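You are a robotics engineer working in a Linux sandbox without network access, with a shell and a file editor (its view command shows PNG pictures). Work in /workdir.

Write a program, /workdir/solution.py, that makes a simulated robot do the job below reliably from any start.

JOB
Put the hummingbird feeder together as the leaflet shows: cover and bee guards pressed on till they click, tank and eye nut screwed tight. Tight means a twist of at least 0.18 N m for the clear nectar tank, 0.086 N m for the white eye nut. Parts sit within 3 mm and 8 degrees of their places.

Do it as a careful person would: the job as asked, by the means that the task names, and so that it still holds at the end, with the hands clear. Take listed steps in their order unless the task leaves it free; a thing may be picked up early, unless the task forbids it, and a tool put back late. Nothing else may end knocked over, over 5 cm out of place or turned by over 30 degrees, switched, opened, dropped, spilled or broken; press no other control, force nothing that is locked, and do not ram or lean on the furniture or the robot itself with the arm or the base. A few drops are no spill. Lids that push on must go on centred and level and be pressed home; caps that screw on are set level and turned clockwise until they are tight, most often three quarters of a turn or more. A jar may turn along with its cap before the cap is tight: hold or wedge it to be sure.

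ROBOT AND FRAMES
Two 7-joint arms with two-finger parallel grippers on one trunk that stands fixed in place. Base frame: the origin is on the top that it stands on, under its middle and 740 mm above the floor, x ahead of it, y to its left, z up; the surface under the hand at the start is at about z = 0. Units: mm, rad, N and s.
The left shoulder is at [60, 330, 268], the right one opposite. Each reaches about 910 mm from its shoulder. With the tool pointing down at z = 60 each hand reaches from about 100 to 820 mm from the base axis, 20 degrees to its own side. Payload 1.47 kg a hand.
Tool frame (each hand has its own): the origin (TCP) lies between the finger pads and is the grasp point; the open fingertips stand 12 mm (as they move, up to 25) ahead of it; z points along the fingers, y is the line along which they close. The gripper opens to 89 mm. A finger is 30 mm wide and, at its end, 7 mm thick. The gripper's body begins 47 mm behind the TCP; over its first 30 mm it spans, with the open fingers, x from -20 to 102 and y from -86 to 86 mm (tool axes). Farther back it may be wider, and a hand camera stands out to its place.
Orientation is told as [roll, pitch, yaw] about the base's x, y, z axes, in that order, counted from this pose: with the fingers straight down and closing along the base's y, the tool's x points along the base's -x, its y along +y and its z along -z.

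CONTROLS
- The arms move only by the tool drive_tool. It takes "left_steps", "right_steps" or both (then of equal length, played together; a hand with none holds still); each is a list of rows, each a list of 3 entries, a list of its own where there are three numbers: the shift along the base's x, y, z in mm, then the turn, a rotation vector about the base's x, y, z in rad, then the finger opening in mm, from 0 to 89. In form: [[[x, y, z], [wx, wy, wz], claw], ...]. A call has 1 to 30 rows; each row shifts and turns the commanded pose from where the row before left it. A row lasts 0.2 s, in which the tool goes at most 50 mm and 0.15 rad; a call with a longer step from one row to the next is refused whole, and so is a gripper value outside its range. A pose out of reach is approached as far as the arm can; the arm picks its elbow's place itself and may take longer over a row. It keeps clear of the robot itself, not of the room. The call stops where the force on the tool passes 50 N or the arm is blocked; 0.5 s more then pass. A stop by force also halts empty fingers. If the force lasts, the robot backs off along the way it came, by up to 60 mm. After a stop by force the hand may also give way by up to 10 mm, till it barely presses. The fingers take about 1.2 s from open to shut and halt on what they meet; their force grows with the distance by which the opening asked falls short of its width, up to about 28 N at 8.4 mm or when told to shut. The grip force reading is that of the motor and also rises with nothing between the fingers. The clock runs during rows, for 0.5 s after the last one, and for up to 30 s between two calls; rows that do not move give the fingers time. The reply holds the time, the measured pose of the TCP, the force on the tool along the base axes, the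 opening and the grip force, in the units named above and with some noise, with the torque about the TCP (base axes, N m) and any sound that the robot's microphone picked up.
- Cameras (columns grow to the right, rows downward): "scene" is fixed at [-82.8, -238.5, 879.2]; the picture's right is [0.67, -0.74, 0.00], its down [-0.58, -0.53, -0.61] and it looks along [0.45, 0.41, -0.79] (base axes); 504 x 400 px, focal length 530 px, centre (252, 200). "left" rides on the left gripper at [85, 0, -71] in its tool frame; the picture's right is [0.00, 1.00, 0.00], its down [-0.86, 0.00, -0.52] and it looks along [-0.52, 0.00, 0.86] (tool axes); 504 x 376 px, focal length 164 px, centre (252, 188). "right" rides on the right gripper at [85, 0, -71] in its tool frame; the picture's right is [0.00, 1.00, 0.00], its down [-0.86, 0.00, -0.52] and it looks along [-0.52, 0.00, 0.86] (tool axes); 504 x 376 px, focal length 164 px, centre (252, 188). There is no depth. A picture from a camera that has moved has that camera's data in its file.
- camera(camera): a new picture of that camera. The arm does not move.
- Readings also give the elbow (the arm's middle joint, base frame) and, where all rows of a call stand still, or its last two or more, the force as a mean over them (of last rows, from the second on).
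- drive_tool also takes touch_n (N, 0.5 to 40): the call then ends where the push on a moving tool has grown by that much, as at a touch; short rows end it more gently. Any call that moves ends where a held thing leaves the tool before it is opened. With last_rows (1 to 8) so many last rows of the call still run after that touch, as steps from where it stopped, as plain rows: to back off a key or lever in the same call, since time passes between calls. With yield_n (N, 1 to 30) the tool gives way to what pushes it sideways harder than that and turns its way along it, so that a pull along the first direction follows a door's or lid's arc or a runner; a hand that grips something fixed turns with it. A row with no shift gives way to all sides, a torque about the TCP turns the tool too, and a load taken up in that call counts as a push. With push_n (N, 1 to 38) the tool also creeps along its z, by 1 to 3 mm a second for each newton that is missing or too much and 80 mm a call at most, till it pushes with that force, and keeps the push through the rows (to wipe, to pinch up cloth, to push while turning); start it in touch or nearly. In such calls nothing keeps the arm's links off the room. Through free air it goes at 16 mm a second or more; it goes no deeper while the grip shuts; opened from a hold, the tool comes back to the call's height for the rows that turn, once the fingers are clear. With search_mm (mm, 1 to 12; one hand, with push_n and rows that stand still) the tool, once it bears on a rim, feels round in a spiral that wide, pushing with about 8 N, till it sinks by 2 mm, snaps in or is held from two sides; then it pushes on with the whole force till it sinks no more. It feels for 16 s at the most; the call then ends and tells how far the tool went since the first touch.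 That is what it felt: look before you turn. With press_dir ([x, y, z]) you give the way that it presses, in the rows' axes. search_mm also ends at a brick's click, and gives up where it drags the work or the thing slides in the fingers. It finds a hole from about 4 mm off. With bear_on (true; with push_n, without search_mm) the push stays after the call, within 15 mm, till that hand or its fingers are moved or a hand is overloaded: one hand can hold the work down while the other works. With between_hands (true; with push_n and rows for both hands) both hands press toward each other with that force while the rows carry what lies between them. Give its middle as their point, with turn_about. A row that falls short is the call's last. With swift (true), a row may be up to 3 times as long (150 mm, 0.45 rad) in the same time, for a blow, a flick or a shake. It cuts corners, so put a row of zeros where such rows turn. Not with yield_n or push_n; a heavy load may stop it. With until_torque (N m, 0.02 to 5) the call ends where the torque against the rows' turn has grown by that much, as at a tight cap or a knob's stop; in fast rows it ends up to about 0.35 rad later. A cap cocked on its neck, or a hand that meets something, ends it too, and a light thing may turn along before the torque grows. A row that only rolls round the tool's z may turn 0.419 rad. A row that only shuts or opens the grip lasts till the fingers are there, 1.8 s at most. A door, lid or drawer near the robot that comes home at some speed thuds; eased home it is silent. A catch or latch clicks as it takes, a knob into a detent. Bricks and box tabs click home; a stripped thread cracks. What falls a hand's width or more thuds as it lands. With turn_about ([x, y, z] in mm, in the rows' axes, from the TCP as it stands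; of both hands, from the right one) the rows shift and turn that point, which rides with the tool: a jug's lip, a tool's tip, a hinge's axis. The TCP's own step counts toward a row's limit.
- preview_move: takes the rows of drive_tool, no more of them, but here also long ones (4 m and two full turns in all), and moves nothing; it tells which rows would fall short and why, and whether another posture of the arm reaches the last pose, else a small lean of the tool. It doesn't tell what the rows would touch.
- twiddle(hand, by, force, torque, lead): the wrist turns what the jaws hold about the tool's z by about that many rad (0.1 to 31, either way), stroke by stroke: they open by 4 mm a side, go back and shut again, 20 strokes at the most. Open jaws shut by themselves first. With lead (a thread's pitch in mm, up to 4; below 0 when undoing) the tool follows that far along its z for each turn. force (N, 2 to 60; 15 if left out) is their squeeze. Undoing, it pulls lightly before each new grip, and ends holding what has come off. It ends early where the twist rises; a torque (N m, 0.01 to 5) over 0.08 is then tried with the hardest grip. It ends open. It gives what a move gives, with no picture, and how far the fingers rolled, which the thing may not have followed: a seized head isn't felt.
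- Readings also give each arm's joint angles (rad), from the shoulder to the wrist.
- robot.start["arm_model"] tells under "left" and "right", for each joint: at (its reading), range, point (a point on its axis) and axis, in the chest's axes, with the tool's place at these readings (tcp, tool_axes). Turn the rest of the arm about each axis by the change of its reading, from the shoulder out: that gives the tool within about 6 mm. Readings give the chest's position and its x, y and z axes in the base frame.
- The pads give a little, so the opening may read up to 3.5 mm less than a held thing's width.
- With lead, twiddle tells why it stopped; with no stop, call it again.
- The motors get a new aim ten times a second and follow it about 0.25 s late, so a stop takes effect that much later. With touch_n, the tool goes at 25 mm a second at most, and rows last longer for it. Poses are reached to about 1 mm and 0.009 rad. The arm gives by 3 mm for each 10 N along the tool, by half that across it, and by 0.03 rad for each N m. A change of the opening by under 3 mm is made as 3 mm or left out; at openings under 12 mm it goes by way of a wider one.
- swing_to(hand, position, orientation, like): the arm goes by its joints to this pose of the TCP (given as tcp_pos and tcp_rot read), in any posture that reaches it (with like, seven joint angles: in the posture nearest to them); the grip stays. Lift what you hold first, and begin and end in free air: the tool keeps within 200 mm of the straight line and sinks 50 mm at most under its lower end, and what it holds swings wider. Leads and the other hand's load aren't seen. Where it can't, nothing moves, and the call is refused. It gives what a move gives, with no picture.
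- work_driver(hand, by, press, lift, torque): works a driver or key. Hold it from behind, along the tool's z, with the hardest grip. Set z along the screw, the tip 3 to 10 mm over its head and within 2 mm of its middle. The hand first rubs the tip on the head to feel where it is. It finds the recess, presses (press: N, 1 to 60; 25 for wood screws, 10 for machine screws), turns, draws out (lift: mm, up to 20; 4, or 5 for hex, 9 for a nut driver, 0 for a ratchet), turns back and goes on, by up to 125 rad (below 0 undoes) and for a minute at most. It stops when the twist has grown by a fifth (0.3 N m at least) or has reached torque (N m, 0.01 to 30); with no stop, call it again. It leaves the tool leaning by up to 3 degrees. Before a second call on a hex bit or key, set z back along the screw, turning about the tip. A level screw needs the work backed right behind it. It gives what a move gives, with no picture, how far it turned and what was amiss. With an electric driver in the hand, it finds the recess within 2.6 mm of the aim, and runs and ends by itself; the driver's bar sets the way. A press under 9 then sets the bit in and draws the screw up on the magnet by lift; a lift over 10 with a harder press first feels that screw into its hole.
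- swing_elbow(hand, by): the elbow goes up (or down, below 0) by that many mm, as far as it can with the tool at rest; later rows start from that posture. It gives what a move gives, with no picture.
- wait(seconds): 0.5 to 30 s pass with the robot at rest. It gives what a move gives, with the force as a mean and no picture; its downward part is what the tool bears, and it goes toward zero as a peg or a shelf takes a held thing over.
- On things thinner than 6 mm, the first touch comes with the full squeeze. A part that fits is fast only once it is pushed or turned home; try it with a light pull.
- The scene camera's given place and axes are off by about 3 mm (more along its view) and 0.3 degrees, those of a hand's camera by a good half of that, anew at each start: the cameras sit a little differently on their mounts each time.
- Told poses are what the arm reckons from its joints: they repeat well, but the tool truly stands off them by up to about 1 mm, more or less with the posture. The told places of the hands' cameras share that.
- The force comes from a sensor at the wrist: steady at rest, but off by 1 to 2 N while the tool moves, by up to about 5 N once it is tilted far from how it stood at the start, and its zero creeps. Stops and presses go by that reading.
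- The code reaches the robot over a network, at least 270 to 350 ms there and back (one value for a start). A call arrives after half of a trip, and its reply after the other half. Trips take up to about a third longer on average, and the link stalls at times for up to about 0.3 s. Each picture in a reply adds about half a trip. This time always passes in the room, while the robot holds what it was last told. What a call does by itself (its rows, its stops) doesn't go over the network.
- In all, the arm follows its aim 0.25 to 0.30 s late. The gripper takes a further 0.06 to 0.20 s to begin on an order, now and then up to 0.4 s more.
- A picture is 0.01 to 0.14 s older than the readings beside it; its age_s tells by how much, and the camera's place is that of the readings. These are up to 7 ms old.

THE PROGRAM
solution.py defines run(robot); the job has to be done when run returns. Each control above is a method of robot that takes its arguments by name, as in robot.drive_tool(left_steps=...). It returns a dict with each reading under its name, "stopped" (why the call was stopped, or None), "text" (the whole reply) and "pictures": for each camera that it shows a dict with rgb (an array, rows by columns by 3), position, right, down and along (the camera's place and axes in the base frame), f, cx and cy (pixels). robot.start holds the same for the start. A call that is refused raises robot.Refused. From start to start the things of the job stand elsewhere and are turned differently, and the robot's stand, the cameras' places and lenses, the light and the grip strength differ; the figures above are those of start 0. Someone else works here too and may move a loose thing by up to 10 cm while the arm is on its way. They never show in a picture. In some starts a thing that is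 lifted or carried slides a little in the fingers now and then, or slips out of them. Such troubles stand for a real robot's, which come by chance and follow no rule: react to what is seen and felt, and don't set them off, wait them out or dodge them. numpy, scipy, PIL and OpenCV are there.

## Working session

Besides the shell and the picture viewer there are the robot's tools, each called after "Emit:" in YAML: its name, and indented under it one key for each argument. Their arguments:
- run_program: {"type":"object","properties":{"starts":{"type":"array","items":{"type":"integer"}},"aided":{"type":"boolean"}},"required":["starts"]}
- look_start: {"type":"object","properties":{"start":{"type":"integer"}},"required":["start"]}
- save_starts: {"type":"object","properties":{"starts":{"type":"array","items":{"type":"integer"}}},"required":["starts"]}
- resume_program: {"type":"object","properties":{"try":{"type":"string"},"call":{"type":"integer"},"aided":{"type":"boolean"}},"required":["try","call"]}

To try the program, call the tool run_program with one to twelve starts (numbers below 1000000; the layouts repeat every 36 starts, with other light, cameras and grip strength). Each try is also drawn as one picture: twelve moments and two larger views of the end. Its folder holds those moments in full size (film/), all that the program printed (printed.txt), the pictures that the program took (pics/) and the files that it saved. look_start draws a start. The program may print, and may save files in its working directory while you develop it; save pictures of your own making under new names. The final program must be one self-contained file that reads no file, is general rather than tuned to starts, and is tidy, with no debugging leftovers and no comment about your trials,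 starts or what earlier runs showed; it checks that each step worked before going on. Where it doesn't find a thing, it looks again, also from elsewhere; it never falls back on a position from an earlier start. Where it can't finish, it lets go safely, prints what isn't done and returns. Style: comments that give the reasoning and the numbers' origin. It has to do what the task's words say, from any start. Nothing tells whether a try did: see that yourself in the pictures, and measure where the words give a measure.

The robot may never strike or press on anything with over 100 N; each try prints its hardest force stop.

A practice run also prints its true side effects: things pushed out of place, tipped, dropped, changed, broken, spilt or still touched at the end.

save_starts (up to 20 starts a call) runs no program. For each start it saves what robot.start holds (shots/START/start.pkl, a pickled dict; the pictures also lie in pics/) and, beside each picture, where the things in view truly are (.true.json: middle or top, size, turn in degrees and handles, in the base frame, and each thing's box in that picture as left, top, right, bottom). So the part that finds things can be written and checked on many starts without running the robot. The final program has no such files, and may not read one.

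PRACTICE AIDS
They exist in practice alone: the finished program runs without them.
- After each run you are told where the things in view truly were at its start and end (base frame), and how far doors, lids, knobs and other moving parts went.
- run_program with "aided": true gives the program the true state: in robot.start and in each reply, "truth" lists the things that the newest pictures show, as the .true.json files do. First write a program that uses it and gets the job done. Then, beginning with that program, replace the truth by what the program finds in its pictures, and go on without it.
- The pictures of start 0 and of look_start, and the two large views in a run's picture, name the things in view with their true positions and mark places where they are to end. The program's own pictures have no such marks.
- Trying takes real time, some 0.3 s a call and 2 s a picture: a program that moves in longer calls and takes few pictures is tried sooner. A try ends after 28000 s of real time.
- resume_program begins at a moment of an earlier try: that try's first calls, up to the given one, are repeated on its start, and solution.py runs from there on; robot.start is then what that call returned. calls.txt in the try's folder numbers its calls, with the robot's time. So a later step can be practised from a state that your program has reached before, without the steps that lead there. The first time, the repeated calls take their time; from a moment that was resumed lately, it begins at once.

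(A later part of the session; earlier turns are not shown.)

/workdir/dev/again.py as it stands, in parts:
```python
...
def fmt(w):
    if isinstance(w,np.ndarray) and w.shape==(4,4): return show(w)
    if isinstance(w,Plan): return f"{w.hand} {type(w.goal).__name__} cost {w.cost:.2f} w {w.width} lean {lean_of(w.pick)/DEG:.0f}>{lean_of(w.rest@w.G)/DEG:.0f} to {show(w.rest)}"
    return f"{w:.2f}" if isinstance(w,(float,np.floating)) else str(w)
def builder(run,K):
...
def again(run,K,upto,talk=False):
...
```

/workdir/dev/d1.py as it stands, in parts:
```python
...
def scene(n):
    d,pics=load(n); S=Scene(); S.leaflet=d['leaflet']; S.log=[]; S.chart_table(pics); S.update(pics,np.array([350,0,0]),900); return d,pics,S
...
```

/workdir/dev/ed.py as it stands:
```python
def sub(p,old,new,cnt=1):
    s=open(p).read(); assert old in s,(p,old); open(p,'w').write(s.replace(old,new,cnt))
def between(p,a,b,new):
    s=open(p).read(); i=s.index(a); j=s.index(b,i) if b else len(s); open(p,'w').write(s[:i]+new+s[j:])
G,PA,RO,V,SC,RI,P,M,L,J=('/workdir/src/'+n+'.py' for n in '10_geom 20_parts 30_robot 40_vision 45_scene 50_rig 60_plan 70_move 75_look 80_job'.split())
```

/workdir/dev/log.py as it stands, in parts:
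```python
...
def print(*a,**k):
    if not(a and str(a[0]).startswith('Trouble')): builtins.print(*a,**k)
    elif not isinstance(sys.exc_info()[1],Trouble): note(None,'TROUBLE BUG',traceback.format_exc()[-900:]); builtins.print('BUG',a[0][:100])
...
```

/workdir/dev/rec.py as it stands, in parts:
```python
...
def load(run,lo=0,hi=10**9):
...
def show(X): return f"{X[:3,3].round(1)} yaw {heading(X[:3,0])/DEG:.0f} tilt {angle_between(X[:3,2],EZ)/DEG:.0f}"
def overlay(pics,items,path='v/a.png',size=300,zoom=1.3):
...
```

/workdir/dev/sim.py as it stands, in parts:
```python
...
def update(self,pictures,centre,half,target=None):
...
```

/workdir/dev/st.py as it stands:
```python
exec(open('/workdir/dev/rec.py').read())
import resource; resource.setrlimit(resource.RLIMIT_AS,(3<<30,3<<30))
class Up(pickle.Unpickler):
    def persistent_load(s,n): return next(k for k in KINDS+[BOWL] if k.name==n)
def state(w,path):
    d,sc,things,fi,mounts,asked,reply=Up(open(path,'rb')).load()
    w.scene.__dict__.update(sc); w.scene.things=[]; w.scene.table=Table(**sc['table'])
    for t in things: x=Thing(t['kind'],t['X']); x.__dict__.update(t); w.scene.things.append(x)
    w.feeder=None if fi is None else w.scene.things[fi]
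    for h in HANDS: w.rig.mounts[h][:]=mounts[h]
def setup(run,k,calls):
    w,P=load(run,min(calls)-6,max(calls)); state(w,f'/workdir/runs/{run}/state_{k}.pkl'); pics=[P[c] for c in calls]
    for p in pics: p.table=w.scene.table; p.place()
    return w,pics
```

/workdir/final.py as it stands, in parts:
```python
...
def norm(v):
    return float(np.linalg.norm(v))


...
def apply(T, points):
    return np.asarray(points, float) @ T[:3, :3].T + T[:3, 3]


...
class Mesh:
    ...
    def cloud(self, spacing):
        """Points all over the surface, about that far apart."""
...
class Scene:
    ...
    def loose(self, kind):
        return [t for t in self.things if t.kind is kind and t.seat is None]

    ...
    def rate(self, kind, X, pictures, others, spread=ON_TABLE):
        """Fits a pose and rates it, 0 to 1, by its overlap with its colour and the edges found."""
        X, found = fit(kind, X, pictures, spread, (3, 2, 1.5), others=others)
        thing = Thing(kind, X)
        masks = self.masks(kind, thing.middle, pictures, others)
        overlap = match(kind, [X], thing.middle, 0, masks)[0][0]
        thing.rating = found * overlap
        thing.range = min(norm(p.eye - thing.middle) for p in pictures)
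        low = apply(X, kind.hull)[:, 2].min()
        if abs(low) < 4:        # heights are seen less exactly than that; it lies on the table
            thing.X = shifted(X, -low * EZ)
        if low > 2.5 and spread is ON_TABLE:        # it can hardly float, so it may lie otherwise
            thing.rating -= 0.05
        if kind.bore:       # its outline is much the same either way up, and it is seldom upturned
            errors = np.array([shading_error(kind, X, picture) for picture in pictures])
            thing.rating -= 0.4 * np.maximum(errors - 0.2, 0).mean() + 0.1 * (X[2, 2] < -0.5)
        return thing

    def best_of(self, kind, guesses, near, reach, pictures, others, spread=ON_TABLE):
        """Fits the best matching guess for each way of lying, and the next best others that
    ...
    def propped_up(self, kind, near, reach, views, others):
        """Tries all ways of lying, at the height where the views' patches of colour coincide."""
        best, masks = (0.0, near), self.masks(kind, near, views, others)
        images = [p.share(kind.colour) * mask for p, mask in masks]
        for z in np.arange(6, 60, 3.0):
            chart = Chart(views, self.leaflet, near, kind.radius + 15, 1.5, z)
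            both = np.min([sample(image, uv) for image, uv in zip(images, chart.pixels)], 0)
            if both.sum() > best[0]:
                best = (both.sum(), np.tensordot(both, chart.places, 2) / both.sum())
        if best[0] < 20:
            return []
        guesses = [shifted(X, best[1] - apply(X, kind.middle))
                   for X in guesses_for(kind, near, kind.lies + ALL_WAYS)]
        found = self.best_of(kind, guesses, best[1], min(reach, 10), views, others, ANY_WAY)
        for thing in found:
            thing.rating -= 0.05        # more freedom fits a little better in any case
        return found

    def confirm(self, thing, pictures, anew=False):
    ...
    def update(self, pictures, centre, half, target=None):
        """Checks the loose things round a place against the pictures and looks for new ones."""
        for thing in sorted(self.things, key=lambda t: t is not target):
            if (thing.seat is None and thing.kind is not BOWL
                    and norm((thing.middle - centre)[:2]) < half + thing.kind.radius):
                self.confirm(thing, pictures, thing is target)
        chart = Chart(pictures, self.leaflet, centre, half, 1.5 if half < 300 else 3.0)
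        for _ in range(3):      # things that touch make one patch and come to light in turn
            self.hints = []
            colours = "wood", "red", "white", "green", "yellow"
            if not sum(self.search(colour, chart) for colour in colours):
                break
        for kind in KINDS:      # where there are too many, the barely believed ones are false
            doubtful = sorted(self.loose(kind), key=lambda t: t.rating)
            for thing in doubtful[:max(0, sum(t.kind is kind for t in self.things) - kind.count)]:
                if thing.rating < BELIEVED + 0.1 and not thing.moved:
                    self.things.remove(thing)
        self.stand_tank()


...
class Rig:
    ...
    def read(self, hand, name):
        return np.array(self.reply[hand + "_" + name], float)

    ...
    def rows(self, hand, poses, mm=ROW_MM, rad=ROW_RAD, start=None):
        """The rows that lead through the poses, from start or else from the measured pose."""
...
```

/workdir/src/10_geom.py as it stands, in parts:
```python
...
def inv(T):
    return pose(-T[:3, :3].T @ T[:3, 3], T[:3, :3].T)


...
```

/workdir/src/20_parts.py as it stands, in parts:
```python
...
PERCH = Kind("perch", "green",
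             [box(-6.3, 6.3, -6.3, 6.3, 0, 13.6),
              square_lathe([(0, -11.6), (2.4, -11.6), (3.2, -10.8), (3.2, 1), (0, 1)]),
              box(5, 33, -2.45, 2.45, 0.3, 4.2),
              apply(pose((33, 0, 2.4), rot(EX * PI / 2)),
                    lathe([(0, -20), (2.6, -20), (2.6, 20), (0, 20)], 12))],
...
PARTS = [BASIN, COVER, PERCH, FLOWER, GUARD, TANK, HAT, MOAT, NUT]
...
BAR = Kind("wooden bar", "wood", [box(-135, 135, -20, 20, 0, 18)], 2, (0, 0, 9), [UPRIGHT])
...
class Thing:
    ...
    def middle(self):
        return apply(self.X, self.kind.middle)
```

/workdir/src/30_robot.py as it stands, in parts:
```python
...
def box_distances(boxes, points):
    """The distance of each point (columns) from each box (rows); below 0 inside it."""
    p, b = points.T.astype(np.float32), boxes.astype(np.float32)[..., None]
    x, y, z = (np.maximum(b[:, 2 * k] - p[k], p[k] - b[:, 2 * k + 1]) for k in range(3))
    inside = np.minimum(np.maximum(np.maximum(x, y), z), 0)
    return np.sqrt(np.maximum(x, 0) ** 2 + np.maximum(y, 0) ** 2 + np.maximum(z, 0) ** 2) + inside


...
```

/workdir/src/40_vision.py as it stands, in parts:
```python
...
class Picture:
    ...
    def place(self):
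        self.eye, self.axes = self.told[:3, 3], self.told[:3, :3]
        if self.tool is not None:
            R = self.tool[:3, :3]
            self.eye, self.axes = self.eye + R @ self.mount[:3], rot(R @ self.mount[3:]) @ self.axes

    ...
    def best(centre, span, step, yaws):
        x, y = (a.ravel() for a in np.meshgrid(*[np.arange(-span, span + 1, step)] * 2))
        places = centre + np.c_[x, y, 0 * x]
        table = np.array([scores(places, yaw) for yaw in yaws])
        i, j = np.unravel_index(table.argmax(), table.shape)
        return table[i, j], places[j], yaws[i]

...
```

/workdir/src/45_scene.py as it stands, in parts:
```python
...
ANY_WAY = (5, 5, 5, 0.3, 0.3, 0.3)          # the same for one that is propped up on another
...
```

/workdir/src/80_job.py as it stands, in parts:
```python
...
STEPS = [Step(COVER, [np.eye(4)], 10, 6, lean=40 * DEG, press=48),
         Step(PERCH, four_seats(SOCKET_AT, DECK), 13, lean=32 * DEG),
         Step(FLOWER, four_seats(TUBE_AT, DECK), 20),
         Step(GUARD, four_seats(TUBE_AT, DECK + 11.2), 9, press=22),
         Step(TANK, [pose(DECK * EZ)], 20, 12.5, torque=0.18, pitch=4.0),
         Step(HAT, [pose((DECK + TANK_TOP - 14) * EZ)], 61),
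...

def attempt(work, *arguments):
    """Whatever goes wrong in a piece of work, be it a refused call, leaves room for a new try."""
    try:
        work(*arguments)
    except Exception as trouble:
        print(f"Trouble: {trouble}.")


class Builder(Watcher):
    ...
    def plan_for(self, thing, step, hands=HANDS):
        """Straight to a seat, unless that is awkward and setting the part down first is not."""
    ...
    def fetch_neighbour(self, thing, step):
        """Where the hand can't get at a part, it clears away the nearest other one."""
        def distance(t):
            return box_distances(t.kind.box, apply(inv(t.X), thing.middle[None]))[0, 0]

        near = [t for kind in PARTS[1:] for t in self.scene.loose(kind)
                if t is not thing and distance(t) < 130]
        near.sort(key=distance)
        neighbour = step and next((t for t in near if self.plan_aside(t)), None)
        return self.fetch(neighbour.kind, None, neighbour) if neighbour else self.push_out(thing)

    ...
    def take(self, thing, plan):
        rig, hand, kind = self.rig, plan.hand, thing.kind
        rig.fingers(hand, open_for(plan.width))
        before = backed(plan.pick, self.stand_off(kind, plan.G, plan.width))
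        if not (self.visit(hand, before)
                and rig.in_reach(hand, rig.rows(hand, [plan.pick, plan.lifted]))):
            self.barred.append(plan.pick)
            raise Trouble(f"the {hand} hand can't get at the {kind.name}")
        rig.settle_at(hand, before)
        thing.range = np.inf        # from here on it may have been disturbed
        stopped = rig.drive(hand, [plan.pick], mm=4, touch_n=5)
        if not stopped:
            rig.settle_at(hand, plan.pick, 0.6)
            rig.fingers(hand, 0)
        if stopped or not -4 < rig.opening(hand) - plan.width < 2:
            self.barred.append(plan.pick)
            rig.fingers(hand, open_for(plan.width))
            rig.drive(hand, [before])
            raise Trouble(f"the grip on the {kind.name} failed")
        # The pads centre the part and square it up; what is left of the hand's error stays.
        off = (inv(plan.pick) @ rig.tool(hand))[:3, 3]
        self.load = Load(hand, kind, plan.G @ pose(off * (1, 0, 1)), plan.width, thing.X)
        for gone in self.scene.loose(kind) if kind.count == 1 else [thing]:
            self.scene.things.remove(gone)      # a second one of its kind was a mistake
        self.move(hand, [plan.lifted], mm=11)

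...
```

View /workdir/v/a.png

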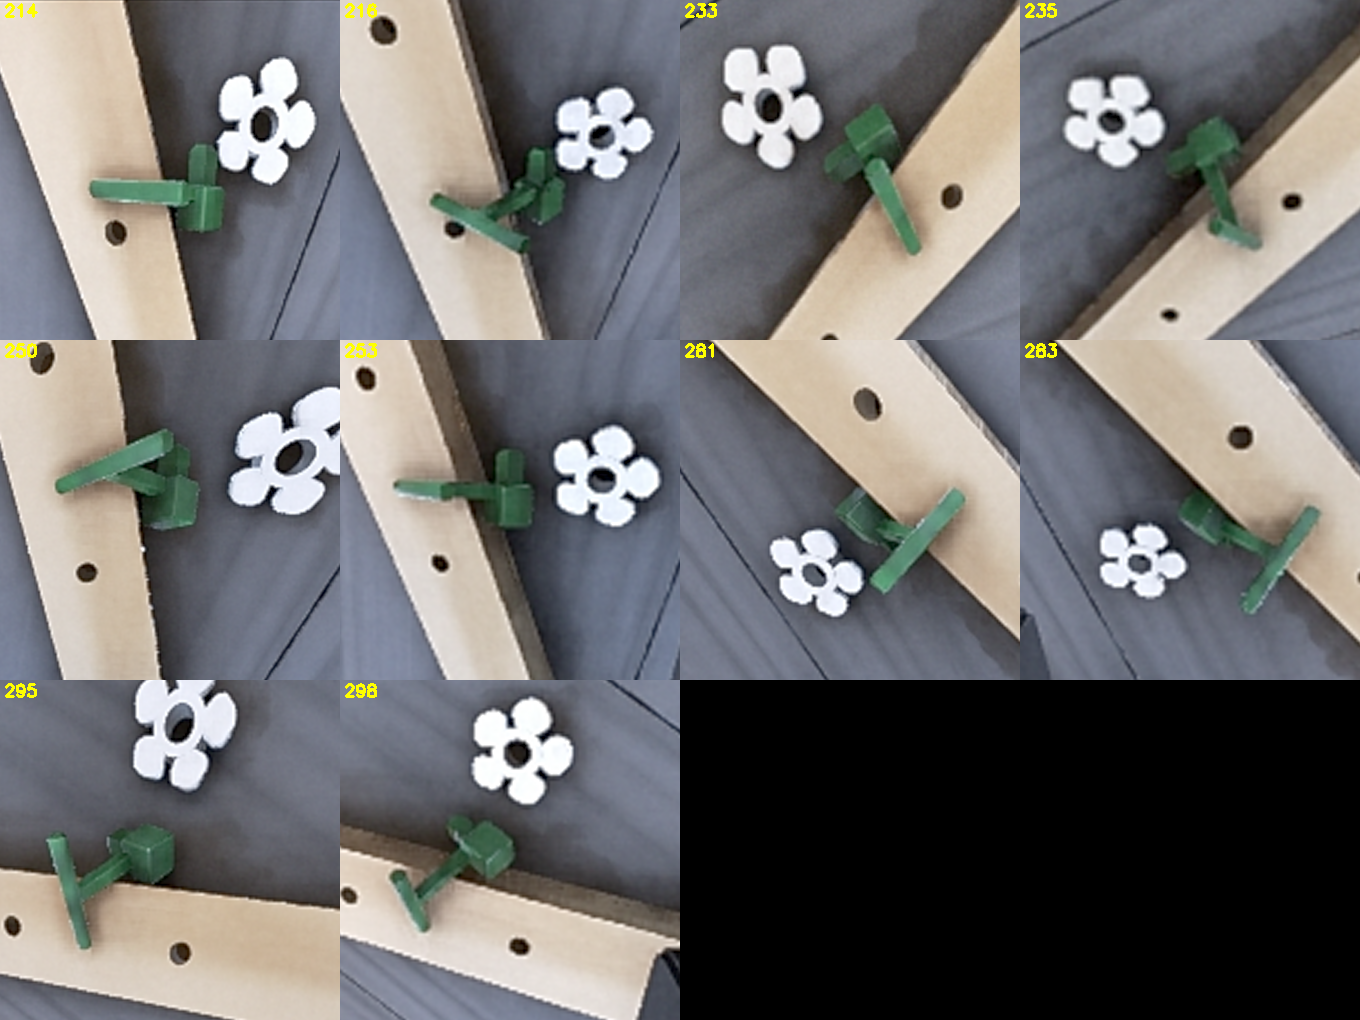

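```bash
cd /workdir && cat > /tmp/o.py <<'E'
exec(open('/workdir/dev/again.py').read())
run='055_start90'; rows=[]
w,P=load(run,200,300)
for K,c in ((225,(214,216)),(243,(233,235)),(277,(250,253)),(292,(281,283))):
    b=builder(run,K); t=min(b.scene.loose(PERCH),key=lambda t:norm(t.middle-(150,-88,15))); bar=b.scene.loose(BAR)[0]
    print(K,t.rating,t.middle,t.X[:3,:3].round(2).tolist(),'low',apply(t.X,PERCH.hull)[:,2].min(),'bar',show(bar.X), 'gap', box_distances(BAR.box,apply(inv(bar.X)@t.X,PERCH.cloud)).min())
    print('  T ends',apply(t.X,[(33,20,2.4),(33,-20,2.4)]).tolist(), 'pick',b.barred[-1][:3,3], b.barred[-1][:3,2])
    for n in c:
        P[n].mount[:]=b.rig.mounts['left' if K!=243 else 'right']; P[n].place()
    rows.append(overlay([P[n] for n in c],[(PERCH,t.X),(BAR,bar.X)],None,400,1.5))
cv2.imwrite('v/a.png',np.concatenate([np.concatenate(rows[:2],1),np.concatenate(rows[2:],1)]))
E
python3 /tmp/o.py; sed -n 1,60p src/60_plan.py; grep -n "def tip_z" -A22 src/30_robot.py
```

```text
225 0.503325848250973 [156.9  -83.08  13.31] [[0.93, 0.35, -0.14], [0.13, 0.05, 0.99], [0.35, -0.94, -0.0]] low 0.0 bar [185.2 -95.8   0.1] yaw 116 tilt 0 gap -8.940784
  T ends [[180.67423248908213, -78.39488897882529, 1.0519652881679935], [166.69742976920867, -80.26724062848444, 38.483813826942516]] pick [160.89 -70.79  50.29] [ 0.37 -0.21 -0.9 ]
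243 0.5732592682043711 [165.33 -82.74  13.67] [[0.93, 0.36, -0.08], [0.08, 0.02, 1.0], [0.36, -0.93, -0.01]] low 0.0 bar [185.2 -95.8   0.1] yaw 116 tilt 0 gap -8.960097
  T ends [[189.48263634826787, -79.47923697147044, 1.6877135344298342], [174.93491410972496, -80.20651637071106, 38.94136895702755]] pick [170.12 -67.88  48.43] [ 0.34 -0.59 -0.73]
277 0.45571542328054254 [170.47 -93.66  12.76] [[0.94, 0.29, -0.17], [0.05, 0.36, 0.93], [0.33, -0.89, 0.33]] low 0.0 bar [185.2 -95.8   0.1] yaw 116 tilt 0 gap -8.919823
  T ends [[193.2629867692863, -84.12928052008783, 1.4762604679767266], [181.8008708092154, -98.65987486961832, 36.937249252375864]] pick [177.99 -90.04  46.55] [ 0.23 -0.8  -0.55]
292 0.4248677327082708 [ 169.85 -102.05   12.75] [[0.5, 0.14, -0.85], [-0.8, 0.45, -0.4], [0.33, 0.88, 0.34]] low 0.0 bar [185.2 -95.8   0.1] yaw 116 tilt 0 gap -8.917663
  T ends [[180.6738517481862, -108.3372294589504, 36.85104419685341], [174.97614096334053, -126.26039657967942, 1.5481240318773732]] pick [ 172.99 -107.84   49.86] [ 0.67  0.12 -0.73]


# ======================================================================================
# Planning: what is in the way, how to get past it and how to take hold of a part
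# ======================================================================================

FAR = 40.0          # gaps wider than this are not worked out
ROOMY = np.array([14.0, 20.0])      # the gaps that the hand and the arm keep on their way
RAILING = 240.0     # the railing and its posts stand about 260 mm behind the leaflet's foot
# The leaflet stands like a tent; this is its front and back.
TENT = Kind("leaflet", "paper", LEAFLET.solids + [box(150, 215, -210, 210, 0, 262)],
            1, (0, 0, 0), [])


class Room:
    """All that an arm, its hand and its load must keep clear of. fixed: the rest of the robot."""

    def __init__(self, arm, fixed, things, leaflet):
        self.arm, self.fixed, self.leaflet = arm, fixed, leaflet
        feet = [Thing(FOOT, pose(arm.shoulder * (1, side, 0))) for side in (1, -1)]
        self.things = list(things) + feet
        if leaflet is not None:
            self.things.append(Thing(TENT, leaflet))
        self.middles = np.array([t.middle for t in self.things]).reshape(-1, 3)
        self.radii = np.array([t.kind.radius for t in self.things])

    def behind(self, points):
        """How far the points are from the railing."""
        if self.leaflet is None:
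            return np.inf
        return RAILING - apply(inv(self.leaflet), points)[..., 0]

    def gap(self, X, boxes):
        """The distance between boxes at pose X and the things or the railing."""
        to_local = inv(X)
        gap = min(FAR, np.min(self.behind(apply(X, box_corners(boxes)))))
        near = box_distances(boxes, apply(to_local, self.middles)) < self.radii + FAR
        for k in np.nonzero(near.any(0))[0]:
            thing = self.things[k]
            cloud = apply(to_local @ thing.X, thing.kind.cloud)
            # The leaflet is measured less well than the parts, and its points lie farther apart.
            doubt = 10 * (thing.kind is TENT)
            gap = min(gap, box_distances(boxes[near[:, k]], cloud).min() - doubt)
        return float(gap)

    def hand_gap(self, T, opening, shut_to=None):
        """As gap, for the hand. Its body is known less exactly than its fingers, by 4 mm."""
        boxes = hand_boxes(opening, shut_to)
        boxes[-len(HAND_BOXES):] += (-4, 4) * 3
        return self.gap(T, boxes) if lowest(T, boxes) > 0.5 else -np.inf

    def arm_gap(self, T, opening, load=None):
        """The narrowest gap that the arm leaves to the robot and the room when its tool is at T.
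        The elbow may stand a little otherwise than planned, so things are given 15 mm more."""
        q = self.arm.posture(T)
        if q is None:
            return -np.inf
        balls = self.arm.balls(q)
        links = balls[(LINK_OF >= 2) & (LINK_OF < 5)][2:]       # the first two sit on the shoulder
        gaps = [(links[:, 2] - links[:, 3]).min() - 15,
14:def tip_z(opening):
15-    """How far the fingertips stand ahead of the TCP: each swings on a 55 mm parallel link."""
16-    return 12 + math.sqrt(55 ** 2 - (35.5 - (89 - opening) / 2) ** 2) - 42
17-
18-
19-# Boxes (x0, x1, y0, y1, z0, z1) measured with the other hand's camera. In the tool frame: the
20-# palm, the body, the wrist, the cable box, the camera and its stalk.
21-HAND_BOXES = np.array([(-27, 31, -51, 51, -80, -47), (-37, 37, -51, 51, -150, -80),
22-                       (-42, 42, -42, 42, -290, -150), (-60, -30, -18, 18, -122, -78),
23-                       (72, 108, -15, 15, -98, -62), (30, 80, -8, 8, -128, -82)], float)
24-# From a pad's face and tip: the tip, the pad and the two parts of the linkage.
25-FINGER_BOXES = np.array([(-15, 15, 0, 7, -10, 0), (-15, 15, 0, 13, -44, -10),
26-                         (-15, 15, 0, 28, -56, -40), (-9, 9, 0, 51, -100, -52)], float)
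27-
28-
29-def finger_boxes(opening, shut_to=None):
30-    """The boxes of both fingers; with shut_to, all that they sweep while they shut that far."""
31-    inner = opening if shut_to is None else shut_to
32-    tips = [tip_z(o) for o in np.linspace(inner, opening, 4)]
33-    one = FINGER_BOXES + (0, 0, inner / 2, opening / 2, min(tips), max(tips))
34-    return np.r_[one, one[:, [0, 1, 3, 2, 4, 5]] * (1, 1, -1, -1, 1, 1)]
35-
36-
```

View /workdir/v/a.png

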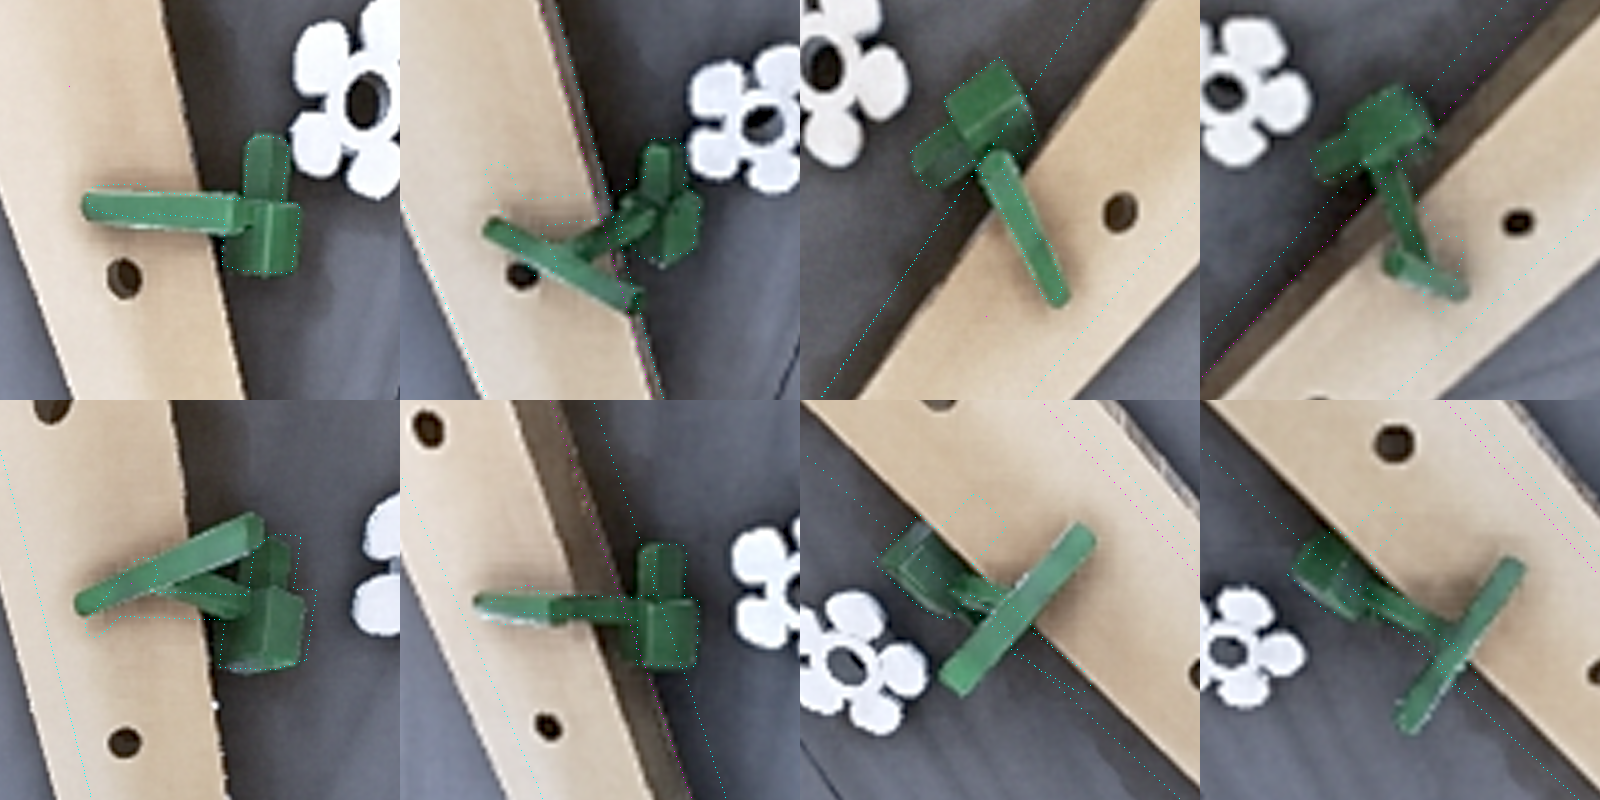

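```bash
cd /workdir && sed -n 278,387p src/40_vision.py; sed -n 1,30p src/45_scene.py; grep -n "def box_distances" -A10 src/*.py
```

```text
                mount += step[7:]
                for picture in pictures:
                    picture.place()
            found = float(np.concatenate(hits).mean())
    return X, found


def match(kind, guesses, near, reach, views):
    """Slides each guessed pose up to reach mm over the table and scores its outline against the
    pixels of its colour (overlap over union, nearby). views: (picture, mask of usable pixels).
    Gives (score, pose) at each guess's best place, the best first."""
    cell, z = kind.cell, near[2]
    slide = int(round(reach / cell))
    clouds = np.array([apply(X, kind.fine) for X in guesses])
    ring = np.ones((2 * round(max(4, 0.2 * min(kind.radius, 70)) / cell) + 1,) * 2, np.uint8)
    patch = cv2.getStructuringElement(cv2.MORPH_ELLIPSE,
                                      (2 * round(kind.glare / 2 / cell) + 1,) * 2)
    totals = np.zeros((len(guesses), 3, 2 * slide + 1, 2 * slide + 1), np.float32)
    for picture, usable in views:
        # Both the picture and the guesses are cast from the camera onto the plane at height z.
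        eye = picture.eye
        scale = (eye[2] - z) / np.maximum(eye[2] - clouds[..., 2:], 0.4 * (eye[2] - z))
        cast = eye[:2] + (clouds[..., :2] - eye[:2]) * scale
        cells = np.round((cast - near[:2]) / cell).astype(int)
        half = int(np.abs(cells).max()) + len(ring) // 2 + 1
        ticks = np.arange(-half - slide, half + slide + 1) * cell
        x, y = np.meshgrid(near[0] + ticks, near[1] + ticks)
        uv = picture.project(np.stack([x, y, np.full(x.shape, z)], -1))
        known = sample(usable, uv)
        colour = cv2.morphologyEx(sample(picture.share(kind.colour), uv) * known,
                                  cv2.MORPH_CLOSE, patch) * known
        for total, spots in zip(totals, cells + half):
            shape = np.zeros((2 * half + 1,) * 2, np.float32)
            shape[spots[:, 1], spots[:, 0]] = 1
            shape = cv2.erode(cv2.dilate(shape, SQUARE, anchor=(0, 0)), SQUARE, anchor=(1, 1))
            pairs = (colour, shape), (known, shape), (colour, cv2.dilate(shape, ring) - shape)
            total += np.array([cv2.matchTemplate(*p, cv2.TM_CCORR) for p in pairs]) / shape.sum()
    both, seen, beside = totals.transpose(1, 0, 2, 3)
    # Of an outline that is mostly hidden, the hidden part counts against it.
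    scores = both / (np.maximum(seen, 0.6 * len(views)) + beside)
    out = []
    for X, score in zip(guesses, scores):
        j, i = np.unravel_index(score.argmax(), score.shape)
        out.append((float(score[j, i]), shifted(X, np.array([i - slide, j - slide, 0]) * cell)))
    return sorted(out, key=lambda pair: -pair[0])


def shading_error(kind, X, picture):
    """How far the brightness of its middle is from what pose X foretells. Against its rim, the
    middle has about 0.85, but only 0.13 where the camera looks into the bore."""
    core, rim = (kind.middle + size * (kind.fine - kind.middle) for size in (0.35, 0.8))
    eye = apply(inv(X), picture.eye)
    underside = eye + (core - eye) * eye[2] / (eye[2] - core[:, 2:])
    in_bore = (eye[2] < 0) & (np.linalg.norm(underside[:, :2], axis=1) < kind.bore)
    core, rim = (sample(picture.contrast(None), picture.project(apply(X, points))[None])
                 for points in (core, rim))
    return abs(core.mean() / max(np.percentile(rim, 80), 1) - 0.85 + 0.72 * in_bore.mean())


def guesses_for(kind, near, lies=None):
    """Its poses at that place, for each way of lying and in yaw steps that move its ends little."""
    out = []
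    for d in kind.lies if lies is None else lies:
        fold = kind.fold if abs(d[2]) > 0.999 else 1
        count = math.ceil((24 if kind.radius < 40 else 60) / fold) if fold else 1
        out += [kind.lying(d, 2 * PI * k / (count * max(fold, 1)), near) for k in range(count)]
    return out


def find_leaflet(pictures):
    """The pose at which the most paper is seen on the leaflet's face, with none beside it and the
    table before it; None where there is no such pose."""
    y, s = (a.ravel() for a in np.meshgrid(np.linspace(-195, 195, 9), np.linspace(12, 286, 7)))
    face = apply(LEAFLET_FACE, np.c_[0 * y, y, s])
    s = np.linspace(20, 280, 5)
    round_it = apply(LEAFLET_FACE, np.r_[np.c_[0 * s, 0 * s - 235, s], np.c_[0 * s, 0 * s + 235, s],
                                         np.c_[0 * s, s * 1.4 - 210, 0 * s + 325]])
    before = np.c_[np.full(9, -25.0), np.linspace(-195, 195, 9), np.zeros(9)]
    maps = []
    for p in pictures:
        paper, seen = np.maximum(p.share("paper"), 0.4 * p.share("red")), p.open_view()
        maps.append([cv2.blur(m * seen, (5, 5)) for m in
                     (paper - 0.4, -paper, 1.5 * (p.share("table") - 0.6))])

    def scores(places, yaw):
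        total = 0
        for picture, three in zip(pictures, maps):
            for points, image in zip((face, round_it, before), three):
                world = places[:, None] + points @ rot(EZ * yaw).T
                total = total + sample(image, picture.project(world)).sum(1)
        return np.where(places @ level(yaw) > 0, total, 0)      # it faces the robot's side

    def best(centre, span, step, yaws):
        x, y = (a.ravel() for a in np.meshgrid(*[np.arange(-span, span + 1, step)] * 2))
        places = centre + np.c_[x, y, 0 * x]
        table = np.array([scores(places, yaw) for yaw in yaws])
        i, j = np.unravel_index(table.argmax(), table.shape)
        return table[i, j], places[j], yaws[i]

    def best_facing(way):
        _, place, yaw = best(np.array([400.0, 0, 0]), 700, 35, way + np.arange(-24, 25, 12) * DEG)
        _, place, yaw = best(place, 60, 10, yaw + np.arange(-15, 16, 3) * DEG)
        return best(place, 12, 3, yaw + np.arange(-3, 4) * DEG)

    # On the coarse grid a wrong pose may score as well as the right one, so several are refined.
    score, place, yaw = max((best_facing(k * PI / 3) for k in range(6)), key=lambda b: b[0])
    if score < 8:
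        return None
    return fit(LEAFLET, pose(place, rot(EZ * yaw)), pictures, (8, 8, 0.1, 1e-3, 1e-3, 0.04),
               (8, 5, 3))[0]


# ======================================================================================
# What lies where
# ======================================================================================

ON_TABLE = (5, 5, 1.0, 0.01, 0.01, 0.3)     # how far a lying thing may be off its guessed pose
ANY_WAY = (5, 5, 5, 0.3, 0.3, 0.3)          # the same for one that is propped up on another
BELIEVED, CLEAR = 0.3, 0.5                  # ratings: it is there; its pose is beyond doubt
CLOSE = 280.0                               # a camera this near tells how a small part lies
TABLE_MIDDLE = np.array([350.0, 0, 0])      # of what the two arms reach
PROBES = np.array([(1, 0, 0), (-1, 0, 0), (0, 1, 0), (0, -1, 0), (0, 0, 0.5)])
ALL_WAYS = [unit(d) for d in itertools.product((-1, 0, 1), repeat=3) if any(d)]


class Chart:
    """A square of the table from above; each place is taken mostly from the nearest picture."""

    def __init__(self, pictures, leaflet, centre, half, cell, z=10.0):
        self.pictures, self.cell = pictures, cell
        ticks = np.arange(-half, half, cell)
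        x, y = np.meshgrid(centre[0] + ticks, centre[1] + ticks)
        self.places = np.stack([x, y, np.full(x.shape, z)], -1)
        self.pixels = [p.project(self.places).astype(np.float32) for p in pictures]
        self.weights = [sample(p.open_view(leaflet), uv)
                        * (500 / np.linalg.norm(self.places - p.eye, axis=-1)) ** 4
                        for p, uv in zip(pictures, self.pixels)]

    def of(self, image):
        """The chart of image(picture). Where no picture is within about a metre it fades to 0."""
src/30_robot.py:45:def box_distances(boxes, points):
src/30_robot.py-46-    """The distance of each point (columns) from each box (rows); below 0 inside it."""
src/30_robot.py-47-    p, b = points.T.astype(np.float32), boxes.astype(np.float32)[..., None]
src/30_robot.py-48-    x, y, z = (np.maximum(b[:, 2 * k] - p[k], p[k] - b[:, 2 * k + 1]) for k in range(3))
src/30_robot.py-49-    inside = np.minimum(np.maximum(np.maximum(x, y), z), 0)
src/30_robot.py-50-    return np.sqrt(np.maximum(x, 0) ** 2 + np.maximum(y, 0) ** 2 + np.maximum(z, 0) ** 2) + inside
src/30_robot.py-51-
src/30_robot.py-52-
src/30_robot.py-53-def segment_distances(a, b, points):
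src/30_robot.py-54-    t = np.clip((points - a) @ (b - a) / max(float((b - a) @ (b - a)), 1e-9), 0, 1)
src/30_robot.py-55-    return np.linalg.norm(points - a - t[:, None] * (b - a), axis=1)
```

```bash
cd /workdir && cp -r src /tmp/src_c15 && python3 - <<'E'
exec(open('dev/ed.py').read())
sub(SC,'''            thing.rating -= 0.05
        if kind.bore: ''','''            thing.rating -= 0.05
        for bar in (t for t in others if t.kind is BAR):      # it may lean on it, but not lie in it
            depths = box_distances(BAR.box, apply(inv(bar.X) @ X, kind.cloud))
            thing.rating -= (depths < -3).mean()
        if kind.bore: ''')
sub(SC,'''        for thing in sorted(self.things, key=lambda t: t is not target):''','''        for thing in sorted(self.things, key=lambda t: (t.kind is not BAR, t is not target)):''')
sub(J,'''        thing.range = np.inf        # from here on it may have been disturbed
''','''        for near in self.scene.things:      # from here on it and its neighbours may be disturbed
            if distance_to(near, thing.middle) < kind.radius:
                near.range = np.inf
''')
sub(J,'''        def distance(t):
            return box_distances(t.kind.box, apply(inv(t.X), thing.middle[None]))[0, 0]

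        near = [t for kind in PARTS[1:] for t in self.scene.loose(kind)
                if t is not thing and distance(t) < 130]
        near.sort(key=distance)
''','''        near = [t for kind in PARTS[1:] for t in self.scene.loose(kind)
                if t is not thing and distance_to(t, thing.middle) < 130]
        near.sort(key=lambda t: distance_to(t, thing.middle))
''')
sub(J,'''def attempt(work''','''def distance_to(thing, point):
    return box_distances(thing.kind.box, apply(inv(thing.X), point[None]))[0, 0]


def attempt(work''')
E
cat > /tmp/o.py <<'E'
exec(open('/workdir/dev/again.py').read())
run='055_start90'; rows=[]
w,P=load(run,200,300)
for K,c in ((206,(214,216)),(225,(233,235)),(243,(250,253)),(277,(281,283)),(292,(295,298))):
    b=builder(run,K); t=min(b.scene.loose(PERCH),key=lambda t:norm(t.middle-(150,-88,15))); bar=b.scene.loose(BAR)[0]
    bar.range=np.inf if K>206 else bar.range
    for n in c:
        P[n].mount[:]=b.rig.mounts['left' if K!=225 else 'right']; P[n].place(); P[n].table=b.scene.table
    t0=time.time(); b.scene.update([P[n] for n in c],t.middle,180,t)
    t=min(b.scene.loose(PERCH),key=lambda t:norm(t.middle-(150,-88,15))); bar=b.scene.loose(BAR)[0]
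    print(K,f'{time.time()-t0:.1f}s',round(t.rating,2),t.middle,t.X[:3,:3].round(2).tolist(),'low',apply(t.X,PERCH.hull)[:,2].min(),'bar',show(bar.X),round(bar.rating,2), 'gap', box_distances(BAR.box,apply(inv(bar.X)@t.X,PERCH.cloud)).min())
    print('   ',fmt(b.plan_for(t,STEPS[1])))
    rows.append(overlay([P[n] for n in c],[(PERCH,t.X),(BAR,bar.X)],None,400,1.5))
rows.append(0*rows[0])
cv2.imwrite('v/a.png',np.concatenate([np.concatenate(rows[i:i+2],1) for i in (0,2,4)]))
E
python3 /tmp/o.py
```

```text
206 2.1s 0.44 [152.28 -83.02  15.66] [[0.65, 0.74, -0.17], [0.12, 0.12, 0.99], [0.75, -0.66, -0.01]] low -4.383912077370302 bar [185.2 -95.8   0.1] yaw 116 tilt 0 0.82 gap -3.7592516
    right Spot cost 6.23 w 5.2 lean 49>28 to [349.5 -69.9   7.6] yaw -137 tilt 70
225 2.0s 0.5 [162.08 -83.26  20.02] [[0.69, 0.72, -0.05], [0.06, 0.01, 1.0], [0.72, -0.69, -0.04]] low 0.0 bar [193.2 -92.4   1. ] yaw 115 tilt 1 0.83 gap -1.4249897
    right Spot cost 6.29 w 5.2 lean 46>28 to [349.5 -69.9   7.6] yaw -137 tilt 70
243 2.5s 0.46 [168.63 -89.47   3.12] [[0.75, -0.64, -0.14], [0.41, 0.3, 0.86], [-0.51, -0.71, 0.49]] low -21.52017498708308 bar [191.7 -94.9   0.3] yaw 115 tilt 0 0.83 gap -8.763604
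    None
277 1.9s 0.44 [ 169.09 -102.09   19.31] [[0.68, 0.72, -0.15], [-0.22, 0.39, 0.89], [0.7, -0.58, 0.42]] low 0.0 bar [194.2 -96.6   0.4] yaw 115 tilt 0 0.75 gap 0.7851105
    right Seat cost 3.43 w 5.2 lean 56>15 to [301.2 146.1  28. ] yaw 171 tilt 0
292 2.1s 0.72 [ 172.78 -102.75   19.  ] [[0.69, 0.71, -0.15], [-0.17, 0.36, 0.92], [0.71, -0.6, 0.37]] low 0.0 bar [195.8 -96.3   0.1] yaw 115 tilt 0 0.79 gap 0.046016693
    left Seat cost 5.15 w 5.2 lean 55>22 to [301.2 146.1  28. ] yaw 171 tilt 0
```

View /workdir/v/a.png

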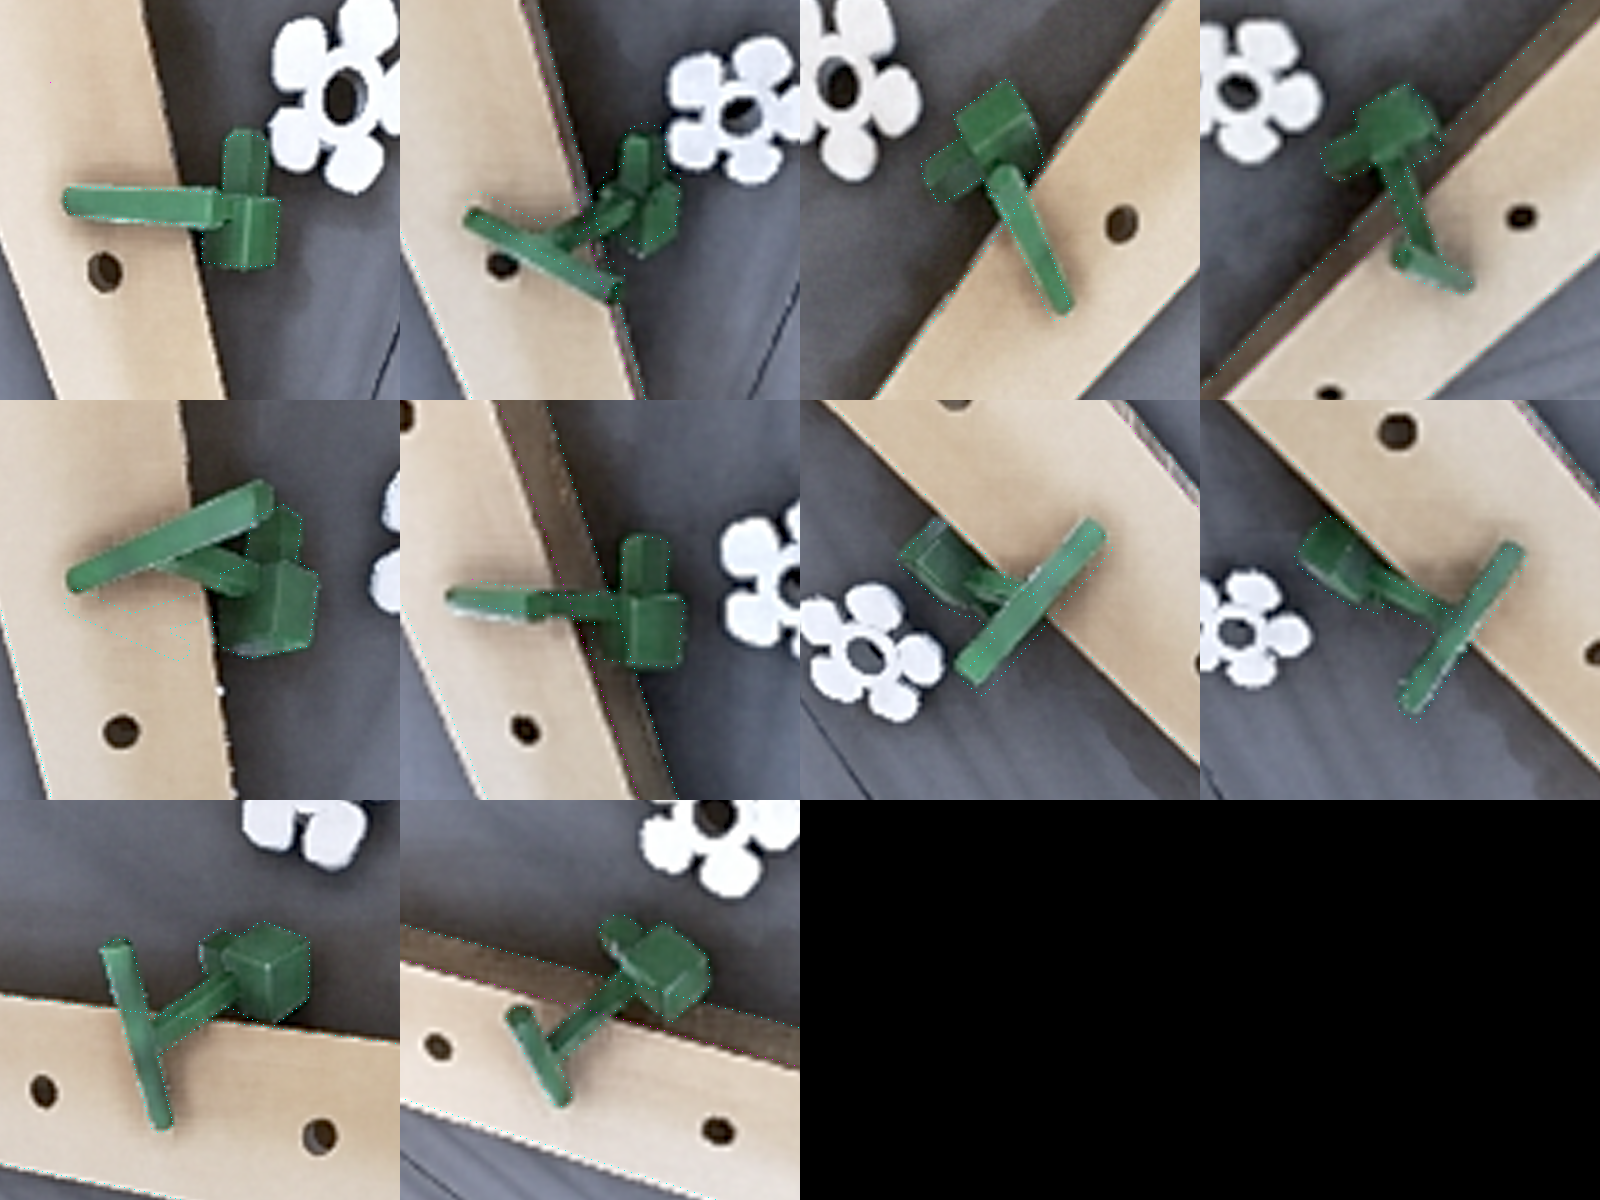

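```bash
cd /workdir && python3 - <<'E'
exec(open('dev/ed.py').read())
sub(SC,'''        for bar in (t for t in others if t.kind is BAR):      # it may lean on it, but not lie in it
            depths = box_distances(BAR.box, apply(inv(bar.X) @ X, kind.cloud))
            thing.rating -= (depths < -3).mean()
''','''        cloud = apply(thing.X, kind.cloud)          # nor can it reach into the table or the bar
        gaps = [cloud[:, 2]] + [box_distances(BAR.box, apply(inv(t.X), cloud))[0]
                                for t in others if t.kind is BAR]
        thing.rating -= (np.min(gaps, 0) < -3).mean()
''')
sub(SC,'''        found = self.best_of(kind, guesses, best[1], min(reach, 10), views, others, ANY_WAY)
''','''        found = self.best_of(kind, guesses, best[1], min(reach, 10), views, others, ANY_WAY)
        for _ in range(2):      # the guesses lie 45 degrees apart, more than one fit makes up for
            found += [self.rate(kind, t.X, views, others, ANY_WAY)
                      for t in sorted(found, key=lambda t: t.rating)[-3:]]
''')
E
python3 /tmp/o.py
```

```text
206 2.1s 0.71 [152.51 -83.08  20.26] [[0.63, 0.75, -0.18], [0.12, 0.13, 0.98], [0.77, -0.64, -0.01]] low 0.0 bar [185.2 -95.8   0.1] yaw 116 tilt 0 0.82 gap 1.2803268
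    right Spot cost 6.08 w 5.2 lean 50>28 to [349.5 -69.9   7.6] yaw -137 tilt 70
225 2.0s 0.73 [161.79 -83.01  20.18] [[0.65, 0.76, -0.09], [0.07, 0.06, 1.0], [0.76, -0.65, -0.01]] low 0.0 bar [193.2 -92.4   1. ] yaw 115 tilt 1 0.83 gap 0.009616852
    right Spot cost 6.40 w 5.2 lean 49>28 to [349.5 -69.9   7.6] yaw -137 tilt 70
243 2.2s 0.76 [167.23 -97.79  19.29] [[0.68, 0.71, -0.18], [-0.18, 0.4, 0.9], [0.72, -0.58, 0.39]] low 0.0 bar [191.7 -94.9   0.3] yaw 115 tilt 0 0.83 gap 0.20560265
    left Seat cost 6.08 w 5.2 lean 54>22 to [301.2 146.1  28. ] yaw 171 tilt 0
277 2.2s 0.71 [ 169.74 -100.37   19.3 ] [[0.67, 0.72, -0.18], [-0.18, 0.39, 0.9], [0.72, -0.58, 0.39]] low 0.0 bar [194.2 -96.6   0.4] yaw 115 tilt 0 0.75 gap 0.40812492
    left Seat cost 5.64 w 5.2 lean 54>22 to [301.2 146.1  28. ] yaw 171 tilt 0
292 2.3s 0.73 [ 172.72 -102.7    19.02] [[0.68, 0.71, -0.16], [-0.17, 0.37, 0.91], [0.71, -0.6, 0.37]] low 0.0 bar [195.8 -96.3   0.1] yaw 115 tilt 0 0.79 gap 0.115493774
    left Seat cost 5.13 w 5.2 lean 55>22 to [301.2 146.1  28. ] yaw 171 tilt 0
```

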